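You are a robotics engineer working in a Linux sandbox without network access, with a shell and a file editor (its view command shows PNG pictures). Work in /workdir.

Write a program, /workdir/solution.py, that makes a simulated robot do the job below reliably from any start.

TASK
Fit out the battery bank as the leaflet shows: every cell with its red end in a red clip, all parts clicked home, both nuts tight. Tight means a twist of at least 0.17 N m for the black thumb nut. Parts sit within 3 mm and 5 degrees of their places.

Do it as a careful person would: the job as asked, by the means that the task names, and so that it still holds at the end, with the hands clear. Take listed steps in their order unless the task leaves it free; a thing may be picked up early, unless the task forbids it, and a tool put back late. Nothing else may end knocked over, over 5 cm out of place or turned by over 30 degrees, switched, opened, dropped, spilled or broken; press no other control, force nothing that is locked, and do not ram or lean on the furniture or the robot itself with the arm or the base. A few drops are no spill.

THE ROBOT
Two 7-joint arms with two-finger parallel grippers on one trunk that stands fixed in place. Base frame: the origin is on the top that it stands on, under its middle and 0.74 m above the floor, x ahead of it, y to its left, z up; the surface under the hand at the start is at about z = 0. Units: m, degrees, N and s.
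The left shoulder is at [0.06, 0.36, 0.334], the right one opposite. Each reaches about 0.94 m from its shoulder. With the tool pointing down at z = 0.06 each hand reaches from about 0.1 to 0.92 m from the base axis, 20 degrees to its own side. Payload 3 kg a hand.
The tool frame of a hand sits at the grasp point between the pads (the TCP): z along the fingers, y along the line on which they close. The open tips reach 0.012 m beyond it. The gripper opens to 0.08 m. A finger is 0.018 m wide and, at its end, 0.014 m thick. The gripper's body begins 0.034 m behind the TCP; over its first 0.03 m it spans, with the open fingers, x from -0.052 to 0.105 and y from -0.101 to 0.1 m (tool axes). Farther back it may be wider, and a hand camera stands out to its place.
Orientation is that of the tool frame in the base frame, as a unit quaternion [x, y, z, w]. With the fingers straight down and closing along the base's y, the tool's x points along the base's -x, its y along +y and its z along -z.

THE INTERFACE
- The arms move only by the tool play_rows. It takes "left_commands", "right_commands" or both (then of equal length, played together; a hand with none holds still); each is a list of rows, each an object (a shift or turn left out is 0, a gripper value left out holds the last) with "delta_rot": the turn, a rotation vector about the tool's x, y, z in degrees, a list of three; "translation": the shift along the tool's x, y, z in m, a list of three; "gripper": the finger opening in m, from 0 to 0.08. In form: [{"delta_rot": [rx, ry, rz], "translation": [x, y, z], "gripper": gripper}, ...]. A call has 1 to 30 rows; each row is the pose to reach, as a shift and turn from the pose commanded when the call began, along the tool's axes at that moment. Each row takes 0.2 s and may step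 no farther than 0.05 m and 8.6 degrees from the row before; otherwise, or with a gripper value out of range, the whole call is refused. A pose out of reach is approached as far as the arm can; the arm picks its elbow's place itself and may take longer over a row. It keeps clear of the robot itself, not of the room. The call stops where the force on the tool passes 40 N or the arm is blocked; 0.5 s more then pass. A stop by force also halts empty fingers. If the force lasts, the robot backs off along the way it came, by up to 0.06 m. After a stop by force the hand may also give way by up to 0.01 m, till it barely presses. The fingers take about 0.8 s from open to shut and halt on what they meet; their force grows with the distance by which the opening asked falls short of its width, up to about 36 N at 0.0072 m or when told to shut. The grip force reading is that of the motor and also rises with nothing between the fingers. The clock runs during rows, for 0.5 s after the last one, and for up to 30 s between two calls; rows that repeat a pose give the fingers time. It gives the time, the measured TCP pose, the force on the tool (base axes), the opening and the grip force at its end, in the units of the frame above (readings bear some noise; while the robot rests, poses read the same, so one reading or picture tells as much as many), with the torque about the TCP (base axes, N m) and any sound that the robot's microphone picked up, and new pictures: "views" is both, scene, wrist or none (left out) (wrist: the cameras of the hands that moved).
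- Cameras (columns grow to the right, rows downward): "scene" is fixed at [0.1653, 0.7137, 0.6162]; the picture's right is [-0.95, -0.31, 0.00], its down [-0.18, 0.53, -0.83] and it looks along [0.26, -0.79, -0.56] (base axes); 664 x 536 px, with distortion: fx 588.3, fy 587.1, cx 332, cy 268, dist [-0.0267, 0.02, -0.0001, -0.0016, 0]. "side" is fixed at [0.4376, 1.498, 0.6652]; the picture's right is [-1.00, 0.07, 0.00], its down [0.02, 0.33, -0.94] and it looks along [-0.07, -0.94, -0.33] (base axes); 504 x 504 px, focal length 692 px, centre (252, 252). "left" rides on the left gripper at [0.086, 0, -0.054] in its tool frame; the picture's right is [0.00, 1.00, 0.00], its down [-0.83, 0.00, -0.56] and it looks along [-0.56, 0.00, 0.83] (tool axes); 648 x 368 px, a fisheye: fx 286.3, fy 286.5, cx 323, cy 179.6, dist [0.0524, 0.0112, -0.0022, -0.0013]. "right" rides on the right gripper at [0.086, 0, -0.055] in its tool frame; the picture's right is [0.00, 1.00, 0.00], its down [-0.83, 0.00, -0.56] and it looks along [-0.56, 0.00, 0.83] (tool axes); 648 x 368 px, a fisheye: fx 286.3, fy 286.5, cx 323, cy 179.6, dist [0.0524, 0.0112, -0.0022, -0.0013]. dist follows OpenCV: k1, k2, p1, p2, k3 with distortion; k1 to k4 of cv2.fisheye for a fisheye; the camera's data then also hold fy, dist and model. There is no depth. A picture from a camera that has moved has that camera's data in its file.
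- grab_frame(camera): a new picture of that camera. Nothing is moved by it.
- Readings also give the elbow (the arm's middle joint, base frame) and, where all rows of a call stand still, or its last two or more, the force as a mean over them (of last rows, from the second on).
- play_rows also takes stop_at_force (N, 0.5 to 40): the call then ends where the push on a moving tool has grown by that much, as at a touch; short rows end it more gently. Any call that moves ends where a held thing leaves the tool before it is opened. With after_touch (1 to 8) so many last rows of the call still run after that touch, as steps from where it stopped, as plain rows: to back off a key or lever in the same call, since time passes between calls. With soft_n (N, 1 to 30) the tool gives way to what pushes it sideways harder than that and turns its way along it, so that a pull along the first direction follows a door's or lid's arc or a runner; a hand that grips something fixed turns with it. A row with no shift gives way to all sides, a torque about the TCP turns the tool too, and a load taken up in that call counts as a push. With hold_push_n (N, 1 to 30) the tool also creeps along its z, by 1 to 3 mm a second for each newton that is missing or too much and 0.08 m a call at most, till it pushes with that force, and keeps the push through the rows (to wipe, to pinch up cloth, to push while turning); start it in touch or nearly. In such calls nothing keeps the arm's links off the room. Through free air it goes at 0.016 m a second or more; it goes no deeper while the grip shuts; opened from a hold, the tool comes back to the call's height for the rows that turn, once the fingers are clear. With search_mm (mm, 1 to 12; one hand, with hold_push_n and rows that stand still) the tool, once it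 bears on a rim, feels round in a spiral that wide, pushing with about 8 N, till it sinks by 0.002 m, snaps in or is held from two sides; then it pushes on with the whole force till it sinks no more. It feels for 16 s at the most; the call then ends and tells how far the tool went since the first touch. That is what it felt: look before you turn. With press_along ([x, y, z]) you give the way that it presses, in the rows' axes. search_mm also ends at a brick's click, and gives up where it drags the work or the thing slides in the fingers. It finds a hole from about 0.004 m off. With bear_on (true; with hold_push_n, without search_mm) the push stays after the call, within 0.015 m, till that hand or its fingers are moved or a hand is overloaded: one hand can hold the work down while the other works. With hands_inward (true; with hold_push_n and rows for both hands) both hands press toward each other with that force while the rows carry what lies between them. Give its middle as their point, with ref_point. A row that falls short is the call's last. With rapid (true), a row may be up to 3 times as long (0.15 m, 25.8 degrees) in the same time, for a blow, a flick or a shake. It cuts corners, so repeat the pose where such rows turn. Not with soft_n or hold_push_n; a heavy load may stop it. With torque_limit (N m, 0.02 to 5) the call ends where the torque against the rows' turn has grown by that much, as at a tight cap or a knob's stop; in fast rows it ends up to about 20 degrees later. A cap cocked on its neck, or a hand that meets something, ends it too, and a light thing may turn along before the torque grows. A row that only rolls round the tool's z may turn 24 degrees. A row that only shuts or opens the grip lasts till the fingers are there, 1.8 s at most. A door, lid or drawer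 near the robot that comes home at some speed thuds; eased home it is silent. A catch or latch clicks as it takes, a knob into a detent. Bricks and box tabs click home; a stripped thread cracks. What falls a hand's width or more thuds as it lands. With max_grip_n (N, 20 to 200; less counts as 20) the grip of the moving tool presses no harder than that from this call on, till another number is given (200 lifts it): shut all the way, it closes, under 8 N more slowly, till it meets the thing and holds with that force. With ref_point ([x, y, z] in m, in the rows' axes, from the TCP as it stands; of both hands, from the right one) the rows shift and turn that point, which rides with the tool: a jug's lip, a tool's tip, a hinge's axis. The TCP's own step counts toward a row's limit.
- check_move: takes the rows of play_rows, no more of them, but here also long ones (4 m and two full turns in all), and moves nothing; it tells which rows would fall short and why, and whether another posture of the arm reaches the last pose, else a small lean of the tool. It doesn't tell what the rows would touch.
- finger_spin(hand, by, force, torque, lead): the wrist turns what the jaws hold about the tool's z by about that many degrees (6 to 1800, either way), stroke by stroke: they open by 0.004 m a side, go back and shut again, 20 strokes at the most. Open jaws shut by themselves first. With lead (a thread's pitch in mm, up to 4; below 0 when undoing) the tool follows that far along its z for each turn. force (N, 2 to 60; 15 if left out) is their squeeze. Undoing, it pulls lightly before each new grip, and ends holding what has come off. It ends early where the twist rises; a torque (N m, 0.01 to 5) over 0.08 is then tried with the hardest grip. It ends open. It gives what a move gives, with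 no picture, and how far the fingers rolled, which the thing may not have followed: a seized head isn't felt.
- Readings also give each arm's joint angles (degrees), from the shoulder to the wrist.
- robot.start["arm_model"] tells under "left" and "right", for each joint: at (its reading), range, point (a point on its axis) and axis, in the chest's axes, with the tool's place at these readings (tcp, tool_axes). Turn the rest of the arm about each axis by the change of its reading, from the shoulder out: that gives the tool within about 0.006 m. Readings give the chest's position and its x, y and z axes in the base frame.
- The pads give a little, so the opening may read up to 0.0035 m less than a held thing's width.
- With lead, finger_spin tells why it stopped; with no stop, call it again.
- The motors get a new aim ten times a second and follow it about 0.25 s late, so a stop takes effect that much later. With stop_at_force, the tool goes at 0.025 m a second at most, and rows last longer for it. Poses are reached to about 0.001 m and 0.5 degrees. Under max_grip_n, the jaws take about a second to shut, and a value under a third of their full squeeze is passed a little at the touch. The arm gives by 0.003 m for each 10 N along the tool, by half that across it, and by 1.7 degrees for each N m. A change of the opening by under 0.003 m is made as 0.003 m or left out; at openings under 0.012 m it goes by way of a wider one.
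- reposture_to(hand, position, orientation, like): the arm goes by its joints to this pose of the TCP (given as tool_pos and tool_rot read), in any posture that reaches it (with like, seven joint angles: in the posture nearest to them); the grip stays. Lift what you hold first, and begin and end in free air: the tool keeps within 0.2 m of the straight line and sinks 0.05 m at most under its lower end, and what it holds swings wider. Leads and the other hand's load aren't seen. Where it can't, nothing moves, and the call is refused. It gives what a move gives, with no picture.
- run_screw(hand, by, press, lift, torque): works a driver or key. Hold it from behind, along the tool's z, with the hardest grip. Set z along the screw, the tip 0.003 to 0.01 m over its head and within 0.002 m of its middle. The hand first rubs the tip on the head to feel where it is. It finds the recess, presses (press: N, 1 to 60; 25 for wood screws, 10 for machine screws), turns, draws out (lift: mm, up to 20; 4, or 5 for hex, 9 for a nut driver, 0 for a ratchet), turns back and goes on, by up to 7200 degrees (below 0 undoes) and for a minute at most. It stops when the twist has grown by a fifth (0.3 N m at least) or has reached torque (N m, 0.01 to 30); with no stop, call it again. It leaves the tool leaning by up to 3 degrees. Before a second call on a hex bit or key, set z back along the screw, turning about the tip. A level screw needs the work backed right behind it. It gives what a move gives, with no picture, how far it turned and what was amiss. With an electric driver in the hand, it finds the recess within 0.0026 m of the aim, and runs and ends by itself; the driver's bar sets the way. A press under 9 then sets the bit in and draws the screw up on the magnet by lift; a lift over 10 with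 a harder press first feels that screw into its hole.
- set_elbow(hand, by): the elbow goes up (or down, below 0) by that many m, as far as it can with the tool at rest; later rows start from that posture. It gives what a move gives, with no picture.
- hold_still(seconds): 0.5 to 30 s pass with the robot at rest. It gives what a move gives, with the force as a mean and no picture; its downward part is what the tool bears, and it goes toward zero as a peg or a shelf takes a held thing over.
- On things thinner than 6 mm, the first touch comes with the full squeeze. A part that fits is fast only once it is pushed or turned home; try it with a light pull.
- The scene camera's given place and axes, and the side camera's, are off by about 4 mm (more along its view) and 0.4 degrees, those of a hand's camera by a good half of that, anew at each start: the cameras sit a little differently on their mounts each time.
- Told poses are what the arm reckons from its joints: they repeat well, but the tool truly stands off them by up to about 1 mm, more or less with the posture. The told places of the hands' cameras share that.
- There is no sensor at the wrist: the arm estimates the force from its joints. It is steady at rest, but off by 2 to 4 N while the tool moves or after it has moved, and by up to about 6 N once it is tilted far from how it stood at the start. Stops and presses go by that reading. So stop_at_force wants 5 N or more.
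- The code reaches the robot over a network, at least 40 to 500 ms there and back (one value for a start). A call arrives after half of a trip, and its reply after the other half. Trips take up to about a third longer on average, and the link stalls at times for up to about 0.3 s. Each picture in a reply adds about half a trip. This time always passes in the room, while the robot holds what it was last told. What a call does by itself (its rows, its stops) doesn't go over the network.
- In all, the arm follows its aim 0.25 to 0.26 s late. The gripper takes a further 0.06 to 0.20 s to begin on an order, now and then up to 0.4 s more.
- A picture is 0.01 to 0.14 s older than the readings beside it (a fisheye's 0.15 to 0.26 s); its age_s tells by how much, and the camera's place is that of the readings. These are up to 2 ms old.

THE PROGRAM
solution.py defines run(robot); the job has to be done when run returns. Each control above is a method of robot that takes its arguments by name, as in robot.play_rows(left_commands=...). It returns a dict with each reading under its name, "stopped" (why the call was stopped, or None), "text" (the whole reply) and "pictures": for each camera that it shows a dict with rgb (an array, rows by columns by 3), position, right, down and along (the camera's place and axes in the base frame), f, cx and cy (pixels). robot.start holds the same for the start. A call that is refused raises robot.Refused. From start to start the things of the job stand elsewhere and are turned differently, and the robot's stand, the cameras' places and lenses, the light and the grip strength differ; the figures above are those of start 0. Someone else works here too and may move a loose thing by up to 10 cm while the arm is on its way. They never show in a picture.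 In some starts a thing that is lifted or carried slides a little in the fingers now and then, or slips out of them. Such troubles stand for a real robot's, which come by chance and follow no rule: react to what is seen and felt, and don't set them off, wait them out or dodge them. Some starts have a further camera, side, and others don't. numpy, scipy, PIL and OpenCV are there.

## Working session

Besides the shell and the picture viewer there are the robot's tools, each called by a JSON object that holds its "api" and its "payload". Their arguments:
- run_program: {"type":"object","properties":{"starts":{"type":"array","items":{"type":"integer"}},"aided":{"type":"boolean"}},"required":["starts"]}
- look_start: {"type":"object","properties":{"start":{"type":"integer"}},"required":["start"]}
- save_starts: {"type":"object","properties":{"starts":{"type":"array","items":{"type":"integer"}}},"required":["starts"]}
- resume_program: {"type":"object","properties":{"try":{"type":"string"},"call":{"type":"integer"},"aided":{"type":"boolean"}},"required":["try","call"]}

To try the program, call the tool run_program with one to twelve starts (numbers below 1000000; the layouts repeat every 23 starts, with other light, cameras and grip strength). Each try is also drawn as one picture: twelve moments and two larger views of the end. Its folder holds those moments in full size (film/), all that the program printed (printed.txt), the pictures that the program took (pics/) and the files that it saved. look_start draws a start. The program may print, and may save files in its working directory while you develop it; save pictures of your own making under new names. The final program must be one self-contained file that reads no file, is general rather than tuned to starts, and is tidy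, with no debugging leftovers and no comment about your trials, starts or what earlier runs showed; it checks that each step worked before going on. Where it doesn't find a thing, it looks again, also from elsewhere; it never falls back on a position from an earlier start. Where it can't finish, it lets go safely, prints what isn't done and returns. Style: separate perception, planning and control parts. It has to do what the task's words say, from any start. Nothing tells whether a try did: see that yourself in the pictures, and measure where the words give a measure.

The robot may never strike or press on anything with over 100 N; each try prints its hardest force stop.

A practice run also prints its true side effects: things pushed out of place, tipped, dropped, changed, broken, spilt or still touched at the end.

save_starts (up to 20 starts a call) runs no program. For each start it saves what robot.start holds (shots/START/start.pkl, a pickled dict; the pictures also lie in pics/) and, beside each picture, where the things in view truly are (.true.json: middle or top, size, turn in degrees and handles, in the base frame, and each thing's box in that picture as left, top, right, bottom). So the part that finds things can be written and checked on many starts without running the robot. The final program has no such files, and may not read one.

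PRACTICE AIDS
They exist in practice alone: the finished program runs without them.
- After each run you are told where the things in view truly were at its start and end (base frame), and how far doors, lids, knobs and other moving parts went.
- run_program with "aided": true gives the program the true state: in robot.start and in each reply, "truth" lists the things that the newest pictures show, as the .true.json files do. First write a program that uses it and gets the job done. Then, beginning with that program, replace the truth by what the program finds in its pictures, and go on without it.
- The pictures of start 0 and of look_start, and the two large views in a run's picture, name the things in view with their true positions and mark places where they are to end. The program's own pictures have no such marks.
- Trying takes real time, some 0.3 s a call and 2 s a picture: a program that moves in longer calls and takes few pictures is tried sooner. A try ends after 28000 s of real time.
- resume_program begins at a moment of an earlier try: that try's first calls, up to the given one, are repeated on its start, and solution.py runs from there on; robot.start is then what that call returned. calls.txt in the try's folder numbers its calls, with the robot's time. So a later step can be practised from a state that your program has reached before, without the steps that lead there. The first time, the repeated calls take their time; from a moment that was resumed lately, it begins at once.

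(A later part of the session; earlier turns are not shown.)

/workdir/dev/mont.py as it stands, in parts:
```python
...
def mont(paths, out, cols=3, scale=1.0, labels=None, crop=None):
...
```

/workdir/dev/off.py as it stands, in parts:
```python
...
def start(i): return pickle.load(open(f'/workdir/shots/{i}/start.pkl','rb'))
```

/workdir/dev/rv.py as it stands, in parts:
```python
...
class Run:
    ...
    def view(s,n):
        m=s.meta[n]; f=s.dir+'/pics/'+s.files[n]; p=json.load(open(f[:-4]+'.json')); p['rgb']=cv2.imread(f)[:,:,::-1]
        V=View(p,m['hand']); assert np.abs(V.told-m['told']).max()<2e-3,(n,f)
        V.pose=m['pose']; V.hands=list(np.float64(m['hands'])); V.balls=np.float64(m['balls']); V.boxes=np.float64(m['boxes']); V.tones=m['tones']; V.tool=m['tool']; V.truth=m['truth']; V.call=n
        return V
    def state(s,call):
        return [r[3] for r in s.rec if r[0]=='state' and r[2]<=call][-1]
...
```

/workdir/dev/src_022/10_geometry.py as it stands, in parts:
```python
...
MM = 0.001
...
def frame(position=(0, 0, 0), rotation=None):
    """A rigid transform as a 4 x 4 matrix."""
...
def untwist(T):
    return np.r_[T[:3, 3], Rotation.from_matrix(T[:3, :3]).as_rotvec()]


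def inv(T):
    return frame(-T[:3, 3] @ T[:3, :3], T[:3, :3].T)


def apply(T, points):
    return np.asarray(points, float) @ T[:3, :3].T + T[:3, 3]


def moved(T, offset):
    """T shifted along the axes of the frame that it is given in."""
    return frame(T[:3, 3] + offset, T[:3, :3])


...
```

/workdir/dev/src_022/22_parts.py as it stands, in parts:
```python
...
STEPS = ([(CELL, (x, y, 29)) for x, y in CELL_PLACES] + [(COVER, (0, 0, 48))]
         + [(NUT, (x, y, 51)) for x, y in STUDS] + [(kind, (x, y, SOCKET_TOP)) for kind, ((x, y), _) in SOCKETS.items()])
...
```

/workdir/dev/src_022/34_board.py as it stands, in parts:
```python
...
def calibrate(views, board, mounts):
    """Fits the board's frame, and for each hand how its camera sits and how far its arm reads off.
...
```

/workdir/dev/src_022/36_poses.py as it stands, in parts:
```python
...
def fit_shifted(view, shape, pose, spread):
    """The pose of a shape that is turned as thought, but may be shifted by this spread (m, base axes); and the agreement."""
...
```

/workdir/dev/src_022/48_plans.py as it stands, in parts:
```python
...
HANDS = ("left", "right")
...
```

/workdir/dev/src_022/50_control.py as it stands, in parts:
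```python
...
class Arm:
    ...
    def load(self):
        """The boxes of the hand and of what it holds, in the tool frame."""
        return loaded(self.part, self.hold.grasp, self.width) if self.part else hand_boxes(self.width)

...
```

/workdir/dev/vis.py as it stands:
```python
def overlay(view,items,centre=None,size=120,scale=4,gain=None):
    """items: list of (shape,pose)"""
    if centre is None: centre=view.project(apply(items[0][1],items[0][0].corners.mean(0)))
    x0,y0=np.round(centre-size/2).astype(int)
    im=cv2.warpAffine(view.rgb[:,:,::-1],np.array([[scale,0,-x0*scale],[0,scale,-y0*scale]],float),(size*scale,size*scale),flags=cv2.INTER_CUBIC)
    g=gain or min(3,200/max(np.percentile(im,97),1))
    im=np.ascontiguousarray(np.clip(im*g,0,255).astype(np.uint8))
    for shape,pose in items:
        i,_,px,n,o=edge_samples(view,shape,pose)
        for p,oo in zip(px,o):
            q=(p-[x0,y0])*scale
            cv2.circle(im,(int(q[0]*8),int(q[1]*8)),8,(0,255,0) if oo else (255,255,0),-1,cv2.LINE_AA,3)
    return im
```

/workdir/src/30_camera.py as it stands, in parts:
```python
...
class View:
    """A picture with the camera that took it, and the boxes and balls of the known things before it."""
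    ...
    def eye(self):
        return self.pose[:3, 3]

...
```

```bash
cd /workdir; ls runs/023_start37 runs/023_start37/pics | head -20; sed -n 340,348p runs/023_start37/calls.txt | cut -c1-250; grep -n "^  #34[2-7] " runs/023_start37/log.txt | cut -c1-330; cat dev/y1.py; for s in 32 35 26; do grep " fing " runs/023_start$s/log.txt | cut -c1-250; echo; done
```

```text
runs/023_start37:
calls.txt
film
film.png
log.txt
pics
printed.txt
rec.pkl
solution.py

runs/023_start37/pics:
000_left.json
000_left.png
000_right.json
000_right.png
000_scene.json
000_scene.png
000_side.json
000_side.png
005_left.json
340 917.2 s finger_spin
341 943.6 s finger_spin
342 944.7 s play_rows
343 946.1 s play_rows
344 947.3 s play_rows
345 950.4 s reposture_to
346 953.1 s reposture_to
347 953.5 s grab_frame
348 956.1 s reposture_to
376:  #342 822 fing r {'by': 1000.0} p [ -0.  -93.7  66.4] f [-0.3 -0.9  0.5] w 37.1  {'fingers rolled': 494.0, 'strokes': 9}
377:  #343 891 fing r {'by': 1000.0} p [ -0.3 -93.6  68.2] f [-0.5  0.1  1. ] w 36.0  {'fingers rolled': 1000.0, 'strokes': 7}
378:  #344 917 fing r {'by': 1000.0} p [ -0.  -93.   72.7] f [ 0.1 -2.9 -0.6] w 23.0  {'stopped': 'the force on the tool passed its limit at 40 N (the readings are from ', 'fingers rolled': 372.0, 'strokes': 3}
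379:  #345 944 fing r {'by': 1000.0} p [  0.1 -92.8  73.1] f [-2.3  0.8  2.3] w 23.0  {'stopped': 'the force on the tool passed its limit at 40 N (the readings are from ', 'fingers rolled': 341.0, 'strokes': 3}
380:  #346 945 play r {'grip': 0.0} p [  0.1 -92.8  73.2] f [-1.5  1.1  2.6] w 22.3  
381:  #347 946 play r {'n': 12, 'd': array([ -5.7,   1. , -31.8])} p [ -0.2 -93.9  84.1] f [-0.7 -0.7 -0.8] w 0.0  {'stopped': 'the held thing left the tool; the commanded pose is now the measured o'}
from rv import *
def show(run,calls,size=200,scale=2,cols=4):
    R=Run(run); ims=[];L=[]
    for c in calls:
        it=[]
        for r in R.rec:
            if r[0]=='identify' and r[4] and c in r[3]: it=[(KINDS[r[4][0]].shape,r[4][1])]
            if r[0] in('held','last','seen') and r[2]==c: it=[(KINDS[r[1]].shape,r[-1])]
        V=R.view(c)
        ims.append(overlay(V,it,centre=None if it else np.array([324,184.]),size=size if it else 2*size,scale=scale if it else scale//2)); L.append(c)
    mont(ims,'../view/a.png',cols=cols,labels=L)
if __name__=='__main__': show(sys.argv[1],[int(a) for a in sys.argv[2].split(',')],*[int(a) for a in sys.argv[3:]])
  #281 615 fing r {'by': 1000.0} p [ -0.4 -93.1  67.4] f [ 0.3 -0.4  0.5] w 37.1  {'fingers rolled': 1000.0, 'strokes': 7}
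  #282 679 fing r {'by': 1000.0} p [ -1.1 -93.9  66.2] f [1.6 0.7 0.1] w 37.1  {'fingers rolled': 990.0, 'strokes': 7}
  #283 719 fing r {'by': 1000.0} p [ -1.2 -93.5  67.8] f [0.6 2.  2.1] w 36.7  {'stopped': 'the twist at the wrist rose to the torque asked for', 'fingers rolled': 184.0, 'strokes': 5}
  #328 836 fing r {'by': 1000.0} p [-0.7 94.5 75.5] f [0.5 1.7 3.9] w 22.7  {'stopped': 'the force on the tool passed its limit at 40 N (the readings are from ', 'fingers rolled': 350.0, 'strokes': 4}
  #329 863 fing r {'by': 1000.0} p [-0.5 94.7 80.3] f [2.  0.  1.1] w 22.7  {'stopped': 'the force on the tool passed its limit at 40 N (the readings are from ', 'fingers rolled': 402.0, 'strokes': 4}
  #330 913 fing r {'by': 1000.0} p [-1.6 95.4 81.8] f [0.2 1.  3.8] w 0.0  {'stopped': 'the force on the tool passed its limit at 40 N (the readings are from ', 'fingers rolled': 578.0, 'strokes': 5}
  #331 915 fing r {'by': 1000.0} p [-1.7 95.5 81.8] f [0.4 0.9 1.1] w 0.0  {'stopped': 'the jaws are shut, and hold nothing'}

  #501 651 fing r {'by': 1000.0} p [  0.6 -93.8  69.7] f [-1.  -1.   0.8] w 36.0  {'fingers rolled': 1000.0, 'strokes': 7}
  #502 713 fing r {'by': 1000.0} p [  0.7 -93.3  67.5] f [-0.4  0.   1.3] w 35.6  {'fingers rolled': 990.0, 'strokes': 7}
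  #503 746 fing r {'by': 1000.0} p [  0.9 -93.8  67.4] f [0.2 0.1 1.5] w 36.6  {'stopped': 'the twist at the wrist rose to the torque asked for', 'fingers rolled': 172.0, 'strokes': 4}
  #527 840 fing r {'by': 1000.0} p [ 0.7 93.8 70.4] f [-1.7 -0.3  1.2] w 37.0  {'fingers rolled': 1000.0, 'strokes': 7}
  #528 903 fing r {'by': 1000.0} p [ 0.4 93.7 68. ] f [ 0.1 -0.2  1.4] w 37.0  {'fingers rolled': 950.0, 'strokes': 6}
  #529 944 fing r {'by': 1000.0} p [ 0.7 93.3 67.7] f [-0.6 -0.5  1.6] w 35.6  {'stopped': 'the twist at the wrist rose to the torque asked for', 'fingers rolled': 208.0, 'strokes': 5}

  #298 636 fing r {'by': 1000.0} p [ -0.5 -94.5  74.8] f [0.6 0.8 2.4] w 22.7  {'stopped': 'the force on the tool passed its limit at 40 N (the readings are from ', 'fingers rolled': 830.0, 'strokes': 6}
  #299 663 fing r {'by': 1000.0} p [ -0.6 -95.1  76.2] f [-1.5  0.7  5. ] w 22.7  {'stopped': 'the force on the tool passed its limit at 40 N (the readings are from ', 'fingers rolled': 132.0, 'strokes': 4}
  #300 676 fing r {'by': 1000.0} p [ -0.9 -95.2  76.2] f [ 1.  -0.1  2.8] w 22.7  {'stopped': 'the arm has no room for the strokes', 'fingers rolled': 1.0, 'strokes': 4}
  #301 679 fing r {'by': 1000.0} p [ -1.1 -95.2  76.7] f [-1.3  1.   5.9] w 22.7  {'stopped': 'the force on the tool passed its limit at 40 N (the readings are from ', 'fingers rolled': 21.0, 'strokes': 1}
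  #685 1392 fing r {'by': 1000.0} p [-1.6 92.7 73.3] f [-0.5  0.1  1. ] w 23.0  {'stopped': 'the force on the tool passed its limit at 40 N (the readings are from ', 'fingers rolled': 44.0, 'strokes': 2}
  #686 1408 fing r {'by': 1000.0} p [-1.8 93.3 78.5] f [ 0.1 -1.5  4.4] w 22.7  {'stopped': 'the force on the tool passed its limit at 55 N (the readings are from ', 'fingers rolled': 179.0, 'strokes': 3}
  #687 1469 fing r {'by': 1000.0} p [-0.6 93.1 79.9] f [1.6 0.7 0.9] w 35.6  {'fingers rolled': 1000.0, 'strokes': 7}
  #688 1534 fing r {'by': 1000.0} p [-0.4 93.6 77.7] f [ 0.3  0.  -0.8] w 35.3  {'stopped': 'the twist at the wrist rose to the torque asked for', 'fingers rolled': 897.0, 'strokes': 7}
```

```bash
cd /workdir/dev; export OMP_NUM_THREADS=1; cat rv.py; python y1.py 023_start37 333,337,364,368,374,402,430,446 160 2 4
```

```text
from ld import *
from ld import _M
import json,os
exec(open('/workdir/dev/vis.py').read())
class Run:
    def __init__(s,name):
        s.dir=glob.glob(f'/workdir/runs/{name}')[0]; s.meta,s.rec=pickle.load(open(s.dir+'/rec.pkl','rb'))
        files=sorted(f for f in os.listdir(s.dir+'/pics') if f.endswith('.png') and not f.startswith('000_'))
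        s.files=dict(zip(sorted(s.meta),sorted(files,key=lambda f:int(f.split('_')[0]))))
    def view(s,n):
        m=s.meta[n]; f=s.dir+'/pics/'+s.files[n]; p=json.load(open(f[:-4]+'.json')); p['rgb']=cv2.imread(f)[:,:,::-1]
        V=View(p,m['hand']); assert np.abs(V.told-m['told']).max()<2e-3,(n,f)
        V.pose=m['pose']; V.hands=list(np.float64(m['hands'])); V.balls=np.float64(m['balls']); V.boxes=np.float64(m['boxes']); V.tones=m['tones']; V.tool=m['tool']; V.truth=m['truth']; V.call=n
        return V
    def state(s,call):
        return [r[3] for r in s.rec if r[0]=='state' and r[2]<=call][-1]
    def bench(s,call):
        st=s.state(call); b=Bench(st['board'],POLE+foot_boxes(_M['left'])+foot_boxes(_M['right'])); b.leaflet=st['leaflet']
        b.loose=[Thing(KINDS[n],T,c,0,i) for n,T,c,i in st['loose']]; b.seated=[Thing(KINDS[n],T) for n,T in st['seated']]; return b
```

View /workdir/view/a.png

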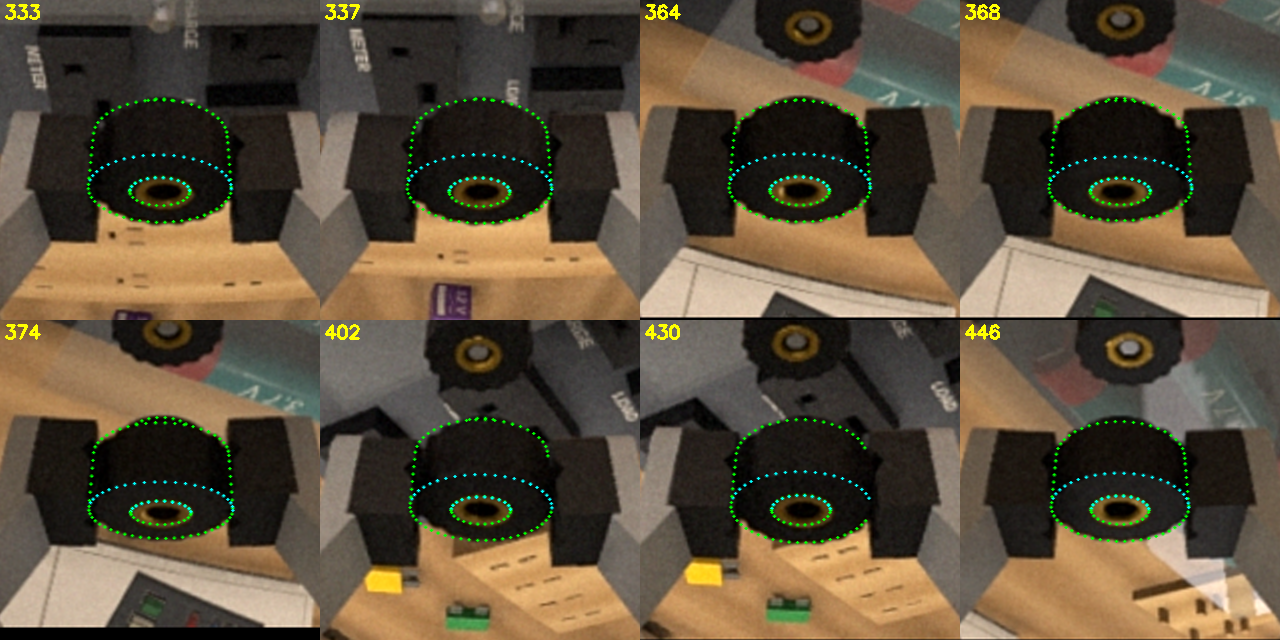

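```bash
cd /workdir/dev; export OMP_NUM_THREADS=1; cat > y7.py <<'E'
from rv import *
R=Run(sys.argv[1]); ims=[]; L=[]
for c in map(int,sys.argv[2].split(',')):
    V=R.view(c); r=[r for r in R.rec if r[0]=='held' and r[2]==c][0]
    m=inv(r[3])@V.pose
    print(c,'cam in tool',m[:3,3]*1000,'part in tool',(inv(r[3])@r[5])[:3,3]*1000, 'age',json.load(open(R.dir+'/pics/'+R.files[c][:-4]+'.json')).get('age_s'))
    im=cv2.resize(np.uint8(V.rgb[40:260,224:424]),None,fx=1.6,fy=1.6); im[:,int(99.5*1.6)]=(0,255,0); ims.append(im); L.append(c)
mont(ims,'../view/a.png',cols=4,labels=L)
E
python y7.py 023_start37 333,337,364,374,377,402,405,430
```

```text
333 cam in tool [ 84.9439   4.3065 -53.1349] part in tool [ 2.2281  2.5126 13.4926] age 0.226
337 cam in tool [ 84.8963   3.8208 -52.8912] part in tool [ 2.782   2.5038 13.2069] age 0.251
364 cam in tool [ 85.9108   0.5992 -53.0416] part in tool [ 1.0109 -0.364  13.5213] age 0.256
374 cam in tool [ 85.9244   0.7582 -52.8764] part in tool [ 2.502  -0.6192 11.0061] age 0.245
377 cam in tool [ 86.135    3.9244 -54.3065] part in tool [ 2.4749  2.6274 10.0116] age 0.241
402 cam in tool [ 85.5255   4.1805 -52.8107] part in tool [ 3.0425  2.625  15.0294] age 0.241
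405 cam in tool [ 86.2624   3.8056 -54.1682] part in tool [ 3.1912  2.3031 13.9685] age 0.249
430 cam in tool [ 85.959    4.331  -53.0761] part in tool [ 0.5701  2.9681 14.3942] age 0.244
```

View /workdir/view/a.png

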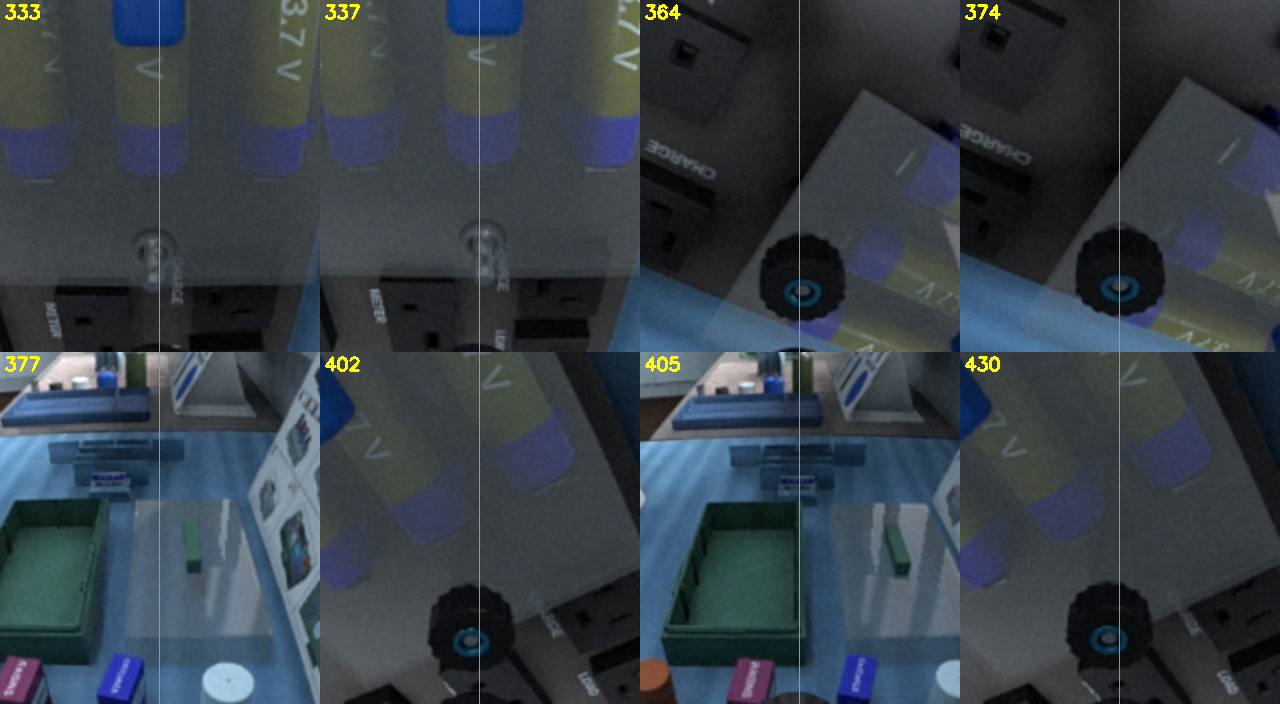

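```bash
cd /workdir/dev; export OMP_NUM_THREADS=1; sed -n 34,62p ../src/30_camera.py; cat > /tmp/t.py <<'E'
import sys; sys.path.insert(0,'/workdir/dev')
from rv import *
np.set_printoptions(precision=2,suppress=True,linewidth=200)
R=Run('023_start37'); st=R.state(333); print({h:(untwist(c[0])*[1000,1000,1000,57,57,57],c[1]*1000,c[2][:3,3]*1000) for h,c in st['cal'].items()})
for c in [333,337,364,374,377,402,405,430,446]:
    m=R.meta[c]; off=st['cal'][m['hand']][1]; T=moved(m['tool'],-off)
    print(c,m['hand'],untwist(inv(st['cal'][m['hand']][2])@inv(T)@m['told'])*[1000,1000,1000,57,57,57],(inv(T)@m['told'])[:3,3]*1000,(inv(m['tool'])@m['pose'])[:3,3]*1000,T[:3,0])
E
python /tmp/t.py
```

```text
class View:
    """A picture with the camera that took it, and the boxes and balls of the known things before it."""

    def __init__(self, picture, hand=None):
        self.hand = hand
        self.rgb = np.asarray(picture["rgb"], np.float32)
        self.height, self.width = self.rgb.shape[:2]
        self.focal = np.array([picture["f"], picture.get("fy", picture["f"])])
        self.centre = np.array([picture["cx"], picture["cy"]]) - 0.5
        self.fisheye = picture.get("model") == "fisheye"
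        self.dist = np.asarray(picture.get("dist", np.zeros(5)), float)
        u, _, v = np.linalg.svd(np.c_[picture["right"], picture["down"], picture["along"]])
        self.pose = self.told = frame(picture["position"], u @ v)
        self.hands, self.balls = [], np.zeros((0, 4))
        self.boxes, self.tones = np.zeros((0, 5, 3)), np.zeros(0, int)
        self.cache = {}

    def place(self, correction, offset):
        """Puts the camera where it truly is, given how it sits on its mount and how far its arm reads off."""
        self.pose = moved(self.told @ correction, offset)

    @property
    def eye(self):
        return self.pose[:3, 3]

    def project(self, points, pose=None):
        pose = self.pose if pose is None else pose
        c = (np.asarray(points, float) - pose[:3, 3]) @ pose[:3, :3]
        k = self.dist
{'left': (array([-0.21,  1.94,  1.67,  0.19,  0.22, -0.16]), array([ 0.7 , -0.72, -0.11]), array([ 86.3 ,   0.07, -55.1 ])), 'right': (array([ 2.52, -1.54,  0.99, -0.04, -0.26,  0.04]), array([-0.7 ,  0.72, -0.83]), array([ 84.3,  -1.7, -54.7]))}
333 right [ 3.48  0.13 -0.06  0.08 -0.03  0.12] [ 84.23   1.78 -54.82] [ 84.94   4.31 -53.13] [ 0.  1. -0.]
337 right [3.   0.04 0.17 0.07 0.04 0.01] [ 84.18   1.3  -54.58] [ 84.9    3.82 -52.89] [-0.    1.   -0.06]
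364 right [-0.22 -0.72 -0.53  0.01  0.06  0.06] [ 85.19  -1.92 -54.73] [ 85.91   0.6  -53.04] [-0.87 -0.5  -0.  ]
374 right [-0.06 -0.83 -0.41 -0.06 -0.11  0.05] [ 85.21  -1.76 -54.57] [ 85.92   0.76 -52.88] [-0.86 -0.5  -0.07]
377 right [ 3.11 -0.19 -1.7  -0.01  0.06 -0.03] [ 85.41   1.4  -55.99] [ 86.14   3.92 -54.31] [0.01 0.05 1.  ]
402 right [ 3.36 -0.53 -0.12  0.17 -0.02  0.08] [ 84.81   1.66 -54.5 ] [ 85.53   4.18 -52.81] [ 0.5   0.87 -0.  ]
405 right [ 2.99 -0.37 -1.66  0.01 -0.08 -0.05] [ 85.54   1.29 -55.86] [ 86.26   3.81 -54.17] [0.01 0.04 1.  ]
430 right [ 3.51 -0.73 -0.58  0.14  0.05 -0.07] [ 85.23   1.81 -54.76] [ 85.96   4.33 -53.08] [ 0.5   0.86 -0.  ]
446 right [-0.2  -1.62 -1.3  -0.06 -0.15  0.07] [ 86.37  -1.9  -54.87] [ 87.08   0.62 -53.17] [-0.5  -0.87  0.  ]
```

```bash
cd /workdir/dev; export OMP_NUM_THREADS=1; cat > /tmp/t.py <<'E'
import sys; sys.path.insert(0,'/workdir/dev')
from rv import *
np.set_printoptions(precision=2,suppress=True,linewidth=200)
for run in ['023_start37','023_start32','023_start35','023_start26','019_start20']:
  R=Run(run); st=R.state(333)
  for h in HANDS:
    A=[];b=[]
    for c,m in R.meta.items():
        if m['hand']!=h or c<45: continue
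        T=moved(m['tool'],-st['cal'][h][1]); A.append(np.c_[T[:3,:3],np.eye(3)]); b.append((m['told']-T)[:3,3]*1000)
    A=np.concatenate(A); b=np.concatenate(b); x=np.linalg.lstsq(A,b,rcond=None)[0]
    print(run,h,x,'rms',np.std(A@x-b).round(2),'mount',st['cal'][h][2][:3,3]*1000,'off',st['cal'][h][1]*1000)
for i in range(23):
    s=pickle.load(open(f'../shots/{i}/start.pkl','rb')); o=[]
    for h in HANDS:
        T=frame(s[h+'_tool_pos'],Rotation.from_quat(s[h+'_tool_rot']).as_matrix()); o+=list((inv(T)@View(s['pictures'][h]).told)[:3,3]*1000)
    print(i,np.array(o).round(1),end=' | ' if i%2==0 else '\n')
E
python /tmp/t.py
```

```text
023_start37 left [ 85.7   -0.07 -54.34  -0.62   0.18   0.71] rms 0.27 mount [ 86.3    0.07 -55.1 ] off [ 0.7  -0.72 -0.11]
023_start37 right [ 85.62  -0.03 -54.59   1.36  -1.38   0.07] rms 0.28 mount [ 84.3  -1.7 -54.7] off [-0.7   0.72 -0.83]
023_start32 left [ 85.65   0.03 -54.54  -0.55   0.27   0.59] rms 0.2 mount [ 85.9   0.2 -55. ] off [ 0.26 -1.08  0.54]
023_start32 right [ 85.67   0.01 -54.51   0.49  -1.8    0.14] rms 0.27 mount [ 85.   -2.  -54.7] off [-0.26  1.09 -0.34]
023_start35 left [ 85.66   0.01 -54.58   0.04   0.5    0.51] rms 0.18 mount [ 85.5   0.5 -55.1] off [-0.65 -0.55 -0.65]
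023_start35 right [ 85.65   0.02 -54.62  -1.34  -0.96   0.05] rms 0.18 mount [ 86.8   -0.93 -54.7 ] off [ 0.66  0.56 -0.15]
023_start26 left [ 85.6    0.02 -54.54   0.46  -0.38   0.57] rms 0.31 mount [ 85.2   -0.33 -55.1 ] off [-0.06  0.88 -0.14]
023_start26 right [ 85.65   0.01 -54.59   0.03   1.84   0.06] rms 0.22 mount [ 85.2   1.6 -54.6] off [ 0.05 -0.88  0.08]
019_start20 left [ 85.66  -0.02 -54.58  -0.3   -0.34   0.49] rms 0.21 mount [ 85.8  -0.3 -55.3] off [1.17 0.14 0.55]
019_start20 right [ 85.66   0.03 -54.53   1.59  -0.03   0.1 ] rms 0.24 mount [ 84.    0.  -54.9] off [-1.17 -0.14  0.73]
0 [ 85.6  -0.5 -54.9  85.1   1.6 -54.7] | 1 [ 85.2   0.3 -55.3  87.2   0.1 -54.6]
2 [ 85.1   0.3 -55.2  86.7   1.1 -54.5] | 3 [ 85.3  -0.1 -55.   86.5   1.1 -54.5]
4 [ 85.4   0.1 -55.1  86.9  -0.2 -54.7] | 5 [ 85.3  -0.6 -55.2  86.5   1.7 -55. ]
6 [ 85.9   0.2 -54.9  85.6  -1.8 -54.9] | 7 [ 85.8   0.4 -55.2  86.7  -1.2 -54.6]
8 [ 85.2   0.5 -54.9  87.4  -0.3 -54.7] | 9 [ 86.4  -0.1 -54.6  84.3  -0.9 -54.3]
10 [ 85.4   0.7 -55.3  87.8  -0.8 -54.6] | 11 [ 85.9  -0.6 -55.1  84.3   0.1 -54.7]
12 [ 85.5   0.4 -55.1  86.7  -1.1 -54.5] | 13 [ 85.4  -0.3 -55.   86.3   1.2 -54.6]
14 [ 85.5  -0.2 -54.6  86.    0.9 -54.6] | 15 [ 86.1   0.  -55.   84.6  -0.9 -54.6]
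16 [ 85.4  -0.5 -55.1  84.3   0.7 -54.6] | 17 [ 85.7  -0.6 -55.1  84.    0.9 -54.8]
18 [ 85.5  -0.7 -55.1  85.2   1.5 -54.7] | 19 [ 85.2  -0.1 -54.8  86.4   1.3 -54.5]
20 [ 85.8  -0.3 -55.3  84.    0.  -54.9] | 21 [ 85.6  -0.1 -54.9  84.8   1.  -54.6]
22 [ 85.8  -0.  -54.9  84.4  -0.4 -54.6] | 
```

```bash
cd /workdir/dev; sed -n 60,106p ../src/34_board.py; grep -n "mount" ../src/*.py | grep -v "34_board" | cut -c1-170
```

```text
        if match[i + 1, j + 1] > 0.85 and match[i + 1, j + 1] == match.max():
            peak = [k + 28 + 0.5 * (a - c) / (a - 2 * b + c)
                    for k, (a, b, c) in ((i, match[i:i + 3, j + 1]), (j, match[i + 1, j:j + 3]))]
            found.append(np.r_[point, view.project(apply(board, point + np.r_[span[0] + np.array(peak) * cell, 0]))])
    return np.reshape(found, (-1, 5))


def sight_pads(views, mount, opening):
    """Edges of the finger pads in a hand's pictures: rows of pixel, axis across the edge, and its place on that axis.

    Places are those on the plane of the pads' front faces, in the tool frame.
    """
    ys, zs = np.arange(-10, 18, 0.1) * MM + opening / 2, np.arange(-24, 18, 0.1) * MM
    mean = np.log(np.mean([view.rgb for view in views], (0, 3)) + 5).astype(np.float32)

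    def rise(profile, places):
        slope = np.gradient(gaussian_filter1d(profile, 2))
        near = np.abs(np.arange(len(slope)) - slope.argmax()) < 12
        return np.average(places, weights=np.maximum(slope - slope.max() / 2, 0) * near + 1e-12)

    rows = []
    for side in (1, -1):
        grid = np.stack(np.broadcast_arrays(PAD_FRONT * MM, side * ys[:, None], zs[None, :]), -1)
        face = views[0].sample(views[0].project(grid, mount), mean)
        outer = ys > ys[0] + 0.012
        back = rise(face[outer][:, np.abs(zs - 0.001) < 0.003].mean(1), ys[outer])
        tip = rise(face[np.abs(ys - back + 0.005) < 0.003][:, zs > 0.001].mean(0), zs[zs > 0.001])
        behind = np.flatnonzero(np.abs(zs - tip + 0.024) < 0.004)[::-1]
        heel = rise(face[np.abs(ys - back + 0.013) < 0.002][:, behind].mean(0), zs[behind])
        for y, z, axis, place in ((back, tip - 0.008, 1, side * (opening / 2 + PAD_BACK * MM)),
                                  (back - 0.005, tip, 2, PAD_TIP * MM), (back - 0.013, heel, 2, PAD_HEEL * MM)):
            rows.append(np.r_[views[0].project([PAD_FRONT * MM, side * y, z], mount), axis, place])
    return np.array(rows)


def calibrate(views, board, mounts):
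    """Fits the board's frame, and for each hand how its camera sits and how far its arm reads off.

    Returns the board, a dict of (camera correction, arm offset), and the number of marks that each hand saw.
    """
    sightings = [sight_marks(view, board, 0.008) for view in views]
    own = {hand: [view for view in views if view.hand == hand] for hand in HANDS}
    pads = {hand: sight_pads(own[hand], mounts[hand], FULL_OPENING) for hand in HANDS}
    pad_rays = {hand: own[hand][0].rays(pads[hand][:, :2]) @ own[hand][0].pose[:3, :3] for hand in HANDS}
    spreads = np.r_[[0.02, 0.02, 0.05], np.tile([0.0016, 0.0016, 0.0033] + [0.0035] * 3 + [0.0007] * 3, 2),
                    np.tile([0.0003] * 3 + [0.0006] * 3, len(views))]

../src/30_camera.py:52:        """Puts the camera where it truly is, given how it sits on its mount and how far its arm reads off."""
../src/49_viewpoints.py:17:def viewpoint(space, mount, load, joints, target, distance, rise, earlier, random):
../src/49_viewpoints.py:34:    tools = cameras @ inv(mount)
../src/50_control.py:29:        self.mount = inv(self.told) @ View(robot.start["pictures"][hand]).told
../src/52_crew.py:61:                cost, posture = viewpoint(self.space(arm, READY), arm.mount, arm.load, arm.joints, target, distance, rise,
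../src/54_finding.py:59:        board, hands, counts = calibrate(views + close, board, {hand: arm.mount for hand, arm in crew.arms.items()})
```

```bash
cd /workdir/dev; export OMP_NUM_THREADS=1; cat > c2.py <<'E'
from rv import *
np.set_printoptions(precision=2,suppress=True,linewidth=200)
NAMES={'cell':'battery cell','cover':'cell cover','nut':'black thumb nut'}
ALL={k.name:k for k,_ in STEPS}
def err(kind,pose,truth):
    lo=np.min([s.low for s in kind.shape.solids],0); hi=np.max([s.high for s in kind.shape.solids],0); c=apply(pose,(lo+hi)/2)
    m=[t for t in truth if t['name']==NAMES.get(kind.name,kind.name)]
    if not m: return None
    return min(((c-t['centre'])*1000 for t in m),key=np.linalg.norm)
for run in sys.argv[1:]:
    R=Run(run); st=R.state(100); calls=sorted(R.meta); first=[r[2] for r in R.rec if r[0]=='state'][0]
    mounts={h:st['cal'][h][2] for h in HANDS}
    def told(c,early):
        m=R.meta[c]; return moved(m['tool'],-st['cal'][m['hand']][1]*(not early))
    vs=[]
    for c in calls[:10]:
        V=R.view(c); V.pose=V.told=told(c,True)@mounts[V.hand]; vs.append(V)
    board,hands,counts=calibrate(vs,st['board'],mounts)
    print(run,'board',(board[:3,3])*1000,'was',st['board'][:3,3]*1000)
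    for h in HANDS: print('  ',h,'mount',(mounts[h]@hands[h][0])[:3,3]*1000,'rot',untwist(hands[h][0])[3:]*57.3,'off',hands[h][1]*1000,counts[h])
    E={(k,h):[] for k in('last','held') for h in HANDS}
    for r in R.rec:
        if r[0] in('last','held') and r[1]!='nut':
            V=R.view(r[2]); k=ALL[r[1]]; old=r[-1]; e0=err(k,old,V.truth)
            if e0 is None or np.linalg.norm(e0)>5: continue
            new=moved(told(r[2],False)@mounts[V.hand]@hands[V.hand][0],hands[V.hand][1])
            if r[0]=='last':
                D=new@inv(V.pose); V.hands=[];V.pose=new; p,q=fit_shifted(V,k.shape,moved(old,-e0*MM),np.array([0.0015,0.0015,0.0006]))
            else: p=new@inv(V.pose)@old
            E[r[0],V.hand].append(np.r_[e0,err(k,p,V.truth)])
    for k,e in E.items():
        if e: e=np.array(e); print('  ',k,len(e),'old mean',e[:,:3].mean(0),'sd',e[:,:3].std(0),'new mean',e[:,3:].mean(0),'sd',e[:,3:].std(0))
E
python c2.py 023_start37 023_start32 > /tmp/a.txt 2>&1 & python c2.py 023_start35 023_start26 > /tmp/b.txt 2>&1; wait; cat /tmp/a.txt /tmp/b.txt
```

```text
023_start37 board [ 343.51 -447.79    0.04] was [ 343.61 -448.47    0.04]
   left mount [ 83.67  -0.32 -54.68] rot [ 0.15  0.27 -0.25] off [ 0.08  0.13 -0.08] 21
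   right mount [ 85.06   0.47 -53.31] rot [0.13 0.03 0.13] off [-0.08 -0.14 -0.18] 15
   ('last', 'left') 9 old mean [ 0.8  -1.17 -0.25] sd [0.64 0.67 0.91] new mean [ 0.55 -0.44  0.33] sd [0.35 0.45 0.37]
   ('last', 'right') 13 old mean [ 0.94 -0.65 -0.52] sd [1.21 0.47 0.89] new mean [-0.25 -0.   -0.09] sd [0.41 0.75 0.28]
   ('held', 'left') 7 old mean [ 0.29 -1.38  0.38] sd [0.23 0.57 0.64] new mean [0.45 0.11 0.16] sd [0.26 0.44 0.44]
   ('held', 'right') 20 old mean [1.6  0.48 0.32] sd [1.   1.49 1.34] new mean [-0.4   0.35  1.36] sd [0.58 1.02 1.08]
023_start32 board [ 342.95 -447.69    0.04] was [ 343.34 -448.03    0.04]
   left mount [ 88.42  -1.08 -58.9 ] rot [ 0.02 -0.17  0.3 ] off [ 0.03 -0.04  0.51] 21
   right mount [ 83.66  -2.3  -53.91] rot [ 0.02 -0.1  -0.08] off [-0.03  0.04 -0.01] 15
   ('last', 'left') 14 old mean [-0.33 -0.55  0.33] sd [0.53 0.57 0.94] new mean [-0.03 -0.13  0.22] sd [0.39 0.6  0.35]
   ('last', 'right') 30 old mean [-0.07 -0.26 -0.45] sd [0.84 1.3  1.02] new mean [-0.14  0.01  0.03] sd [0.52 0.55 0.28]
   ('held', 'left') 32 old mean [-0.56 -1.06  0.53] sd [0.42 1.23 0.79] new mean [-0.06 -0.12  0.35] sd [0.37 1.11 0.81]
   ('held', 'right') 36 old mean [0.65 0.56 0.5 ] sd [1.23 1.34 1.33] new mean [-0.4   0.91  0.79] sd [0.79 1.06 1.4 ]
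023_start35 board [342.7  -47.95  -0.04] was [342.09 -48.2   -0.04]
   left mount [ 87.34  -0.49 -55.68] rot [ 0.02 -0.23  0.31] off [-0.21  0.22 -0.48] 23
   right mount [ 83.66  -1.29 -54.99] rot [ 0.13 -0.02  0.03] off [ 0.21 -0.22  0.07] 20
   ('last', 'left') 10 old mean [-0.9   0.09  0.47] sd [0.65 0.78 0.97] new mean [-0.05  0.25 -0.02] sd [0.53 0.68 0.25]
   ('last', 'right') 24 old mean [-1.04 -0.29 -0.16] sd [0.97 1.03 0.6 ] new mean [-0.01 -0.02  0.06] sd [0.54 0.53 0.24]
   ('held', 'left') 10 old mean [-0.86 -0.62  0.1 ] sd [0.6  0.69 0.54] new mean [-0.13 -0.1   0.05] sd [0.58 0.7  0.7 ]
   ('held', 'right') 21 old mean [-0.76 -0.47  0.66] sd [1.21 1.29 0.92] new mean [ 0.3  -0.13  0.61] sd [0.82 0.9  0.67]
023_start26 board [ 343.3  -347.71    0.  ] was [ 343.76 -347.23    0.  ]
   left mount [ 86.78  -0.1  -56.57] rot [-0.03 -0.15 -0.07] off [-0.08 -0.09  0.19] 18
   right mount [ 87.3   -0.86 -56.91] rot [ 0.14  0.09 -0.23] off [0.08 0.09 0.14] 15
   ('last', 'left') 14 old mean [0.61 0.88 0.03] sd [0.84 0.63 0.85] new mean [0.03 0.08 0.08] sd [0.51 0.34 0.22]
   ('last', 'right') 19 old mean [ 0.13  0.96 -0.34] sd [0.84 0.86 0.49] new mean [ 0.21  0.24 -0.01] sd [0.61 0.53 0.19]
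   ('held', 'left') 22 old mean [ 0.65 -0.02 -0.59] sd [0.58 1.17 1.35] new mean [ 0.22 -0.3  -0.52] sd [0.59 1.11 1.55]
   ('held', 'right') 17 old mean [ 0.61  0.41 -0.04] sd [1.31 0.76 0.95] new mean [ 0.42 -0.3   0.15] sd [0.78 0.71 0.84]
```

```bash
cd /workdir; sed -n 106,126p src/34_board.py >/dev/null; grep -n "offset\|\.told\|correction\|\.place(" src/*.py dev/probe.py dev/ld.py dev/rv.py dev/x.py | cut -c1-150; cat dev/ld.py
```

```text
src/10_geometry.py:48:def moved(T, offset):
src/10_geometry.py:50:    return frame(T[:3, 3] + offset, T[:3, :3])
src/20_shapes.py:17:        self.offsets = (self.corners @ self.normals.T).max(0) + self.rounding
src/20_shapes.py:38:            points = points[(points @ self.normals.T - self.offsets).max(1) < 1e-5]
src/20_shapes.py:60:        self.offsets = np.concatenate([s.offsets for s in self.solids])
src/20_shapes.py:82:        near = points @ self.normals.T - self.offsets
src/20_shapes.py:83:        far = self.normals @ eye - self.offsets
src/20_shapes.py:111:        inside = np.maximum.reduceat((rows[:, :3] + 1e-5 * rows[:, 3:6]) @ self.normals.T - self.offsets, self.first, 1) < 0
src/30_camera.py:46:        self.pose = self.told = frame(picture["position"], u @ v)
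src/30_camera.py:51:    def place(self, correction, offset):
src/30_camera.py:53:        self.pose = moved(self.told @ correction, offset)
src/32_fit.py:19:def edge_strength(view, pixels, normals, offsets):
src/32_fit.py:20:    """How clear an edge runs across each normal at each offset, as a multiple of the picture's grain."""
src/32_fit.py:23:    spots = (pixels[:, None, None] + offsets[None, :, None, None] * normals[:, None, None]
src/32_fit.py:32:    """The offset along each normal of the likeliest edge within reach, and its weight."""
src/32_fit.py:33:    offsets = np.arange(-reach - 0.5, reach + 0.6, 0.5)
src/32_fit.py:34:    strength = edge_strength(view, pixels, normals, offsets)
src/32_fit.py:37:                     np.log(here + 0.3) * 0.6 + 3 - (offsets[1:-1] / reach) ** 2, 0)
src/32_fit.py:41:    return (offsets[1:-1][best] + np.where(found, 0.25 * (a - c) / (a - 2 * b + c - 1e-9), 0),
src/32_fit.py:68:                offsets, weight = nearest_edges(view, pixels, normals, reach)
src/32_fit.py:74:                    offsets = offsets - outline * errors[own[k]][4]
src/32_fit.py:76:                misses.append(offsets)
src/32_fit.py:119:    facing = (eyes @ solid.normals.T > solid.offsets) * np.clip(sides + 1.5 * turns[:, 2] @ solid.normals.T, sides, 1)
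src/34_board.py:98:    Returns the board, a dict of (camera correction, arm offset), and the number of marks that each hand saw.
src/34_board.py:114:        rows = [(view.project(apply(pose, seen[:, :3]), moved(view.told @ hands[view.hand][0] @ twist(wobble),
src/40_kinematics.py:24:    # Per joint: offset, twist and rise (modified Denavit-Hartenberg), sign and zero of the reading.
src/40_kinematics.py:62:        for i, (offset, lean, rise, sign, zero) in enumerate(self.JOINTS):
src/40_kinematics.py:64:            p = p + R @ np.array([offset, 0, rise])
src/48_tips.py:57:    tools = np.array([moved(hold.tool, offset) for offset in shifts])
src/50_control.py:25:        self.offset, self.correction = np.zeros(3), np.eye(4)
src/50_control.py:29:        self.mount = inv(self.told) @ View(robot.start["pictures"][hand]).told
src/50_control.py:34:        self.told = frame(reply[hand + "_tool_pos"], Rotation.from_quat(reply[hand + "_tool_rot"]).as_matrix())
src/50_control.py:38:        self.aim = aim if aim is not None and not self.stopped and np.linalg.norm(self.force) > 5 else self.told
src/50_control.py:43:        return moved(self.told, self.offset)
src/50_control.py:60:        aim = moved(self.model.tool(joints), -self.offset)
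src/50_control.py:81:            start, step = poses[-1], untwist(inv(poses[-1]) @ moved(tool, -self.offset))
src/50_control.py:94:        self.play([np.zeros(6)] * 3, hold_push_n=push, search_mm=reach / MM, press_along=as_list(-self.told[2, :3]))
src/50_control.py:104:        view.place(self.correction, self.offset)
src/54_finding.py:65:            arm.correction, arm.offset = hands[hand]
src/54_finding.py:67:            view.place(*hands[view.hand])
dev/probe.py:46:    _S['view']=v; v.call=_S['n']; _VIEWS[v.call]=v_meta=dict(hand=v.hand,pose=v.pose,told=v.told,hands=np.float32(v.hands),balls=np.fl
dev/probe.py:79:    _REC.append(('state',tag,_S['n'],dict(board=b.board,leaflet=b.leaflet,cal={h:(a.correction,a.offset,a.mount) for h,a in c.arms.ite
dev/ld.py:19:    for V in vs: V.pose=moved(V.told@hands[V.hand][0],hands[V.hand][1])
dev/rv.py:12:        V=View(p,m['hand']); assert np.abs(V.told-m['told']).max()<2e-3,(n,f)
import glob,sys
sys.path.insert(0,'/workdir/dev')
exec(open('/workdir/dev/head.py').read())
for _f in sorted(glob.glob('/workdir/src/[1-8]*.py')): exec(compile(open(_f).read(),_f,'exec'))
from off import board as true_board, start as load_start
from truth import things
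from mont import mont
from pk import load as loadpic, bgr
np.set_printoptions(precision=4,suppress=True,linewidth=200)
def data(i):
    return pickle.load(open(sorted(glob.glob(f'/workdir/runs/*_start{i}/data.pkl'))[-1],'rb'))
def raw_views(i):
    d=data(i); out=[]
    for v in d['views']:
        V=View(v['picture']); V.hand=v['hand']; V.tag=v['tag']; V.joints=v['joints']; out.append(V)
    return d,out
def cal_views(i):
    d,vs=raw_views(i); board,hands=pickle.load(open(f'/workdir/dev/cal/{i}.pkl','rb'))
    for V in vs: V.pose=moved(V.told@hands[V.hand][0],hands[V.hand][1])
    return d,vs,board
KINDS={k.name:k for k,_ in STEPS}; KINDS.update({'battery cell':CELL,'cell cover':COVER,'black thumb nut':NUT})
_M={h:ArmModel(load_start(0),h) for h in HANDS}
def dress(V,B,leaf=None):
    boxes=BOARD.boxes(B); tones=[GREY]*len(boxes)
    f=FITTINGS.boxes(B); boxes+=f; tones+=[WOODEN]*len(f)
    f=[box_mm(B,*z) for z in KEEP_OUT]+POLE+foot_boxes(_M['left'])+foot_boxes(_M['right'])
    if leaf is not None: f+=surroundings(B,leaf)[-1:]
    balls=[]
    for h,(q,w,T) in V.joints.items():
        f+=list(placed(hand_boxes(w+0),T[None])[0]); balls.append(np.c_[_M[h].forward(q)[1][0],ArmModel.RADIUS][:-2 if h==V.hand else None])
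    V.boxes=np.array(boxes+f); V.tones=np.array(tones+[MOTLEY]*len(f)); V.balls=np.concatenate(balls); V.cache={}
    return V
def true_centre(kind,pose):
    lo=np.min([s.low for s in kind.shape.solids],0); hi=np.max([s.high for s in kind.shape.solids],0)
    return apply(pose,(lo+hi)/2)

def bench_boxes(b,l): return BOARD.boxes(b)+FITTINGS.boxes(b)+surroundings(b,l)
def dress2(V,bench):
    boxes,tones=bench.scenery(); f=[]; balls=[]
    for h,(q,w,T) in V.joints.items():
        f+=list(placed(hand_boxes(w+0),T[None])[0]); balls.append(np.c_[_M[h].forward(q)[1][0],ArmModel.RADIUS][:-2 if h==V.hand else None])
    V.boxes=np.array(boxes+f); V.tones=np.array(tones+[GREY]*len(f)); V.balls=np.concatenate(balls); V.cache={}
    return V
def make_bench(i,B):
    bench=Bench(B,POLE+foot_boxes(_M['left'])+foot_boxes(_M['right'])); bench.leaflet=pickle.load(open(f'/workdir/dev/cal/l{i}.pkl','rb')); return bench
```

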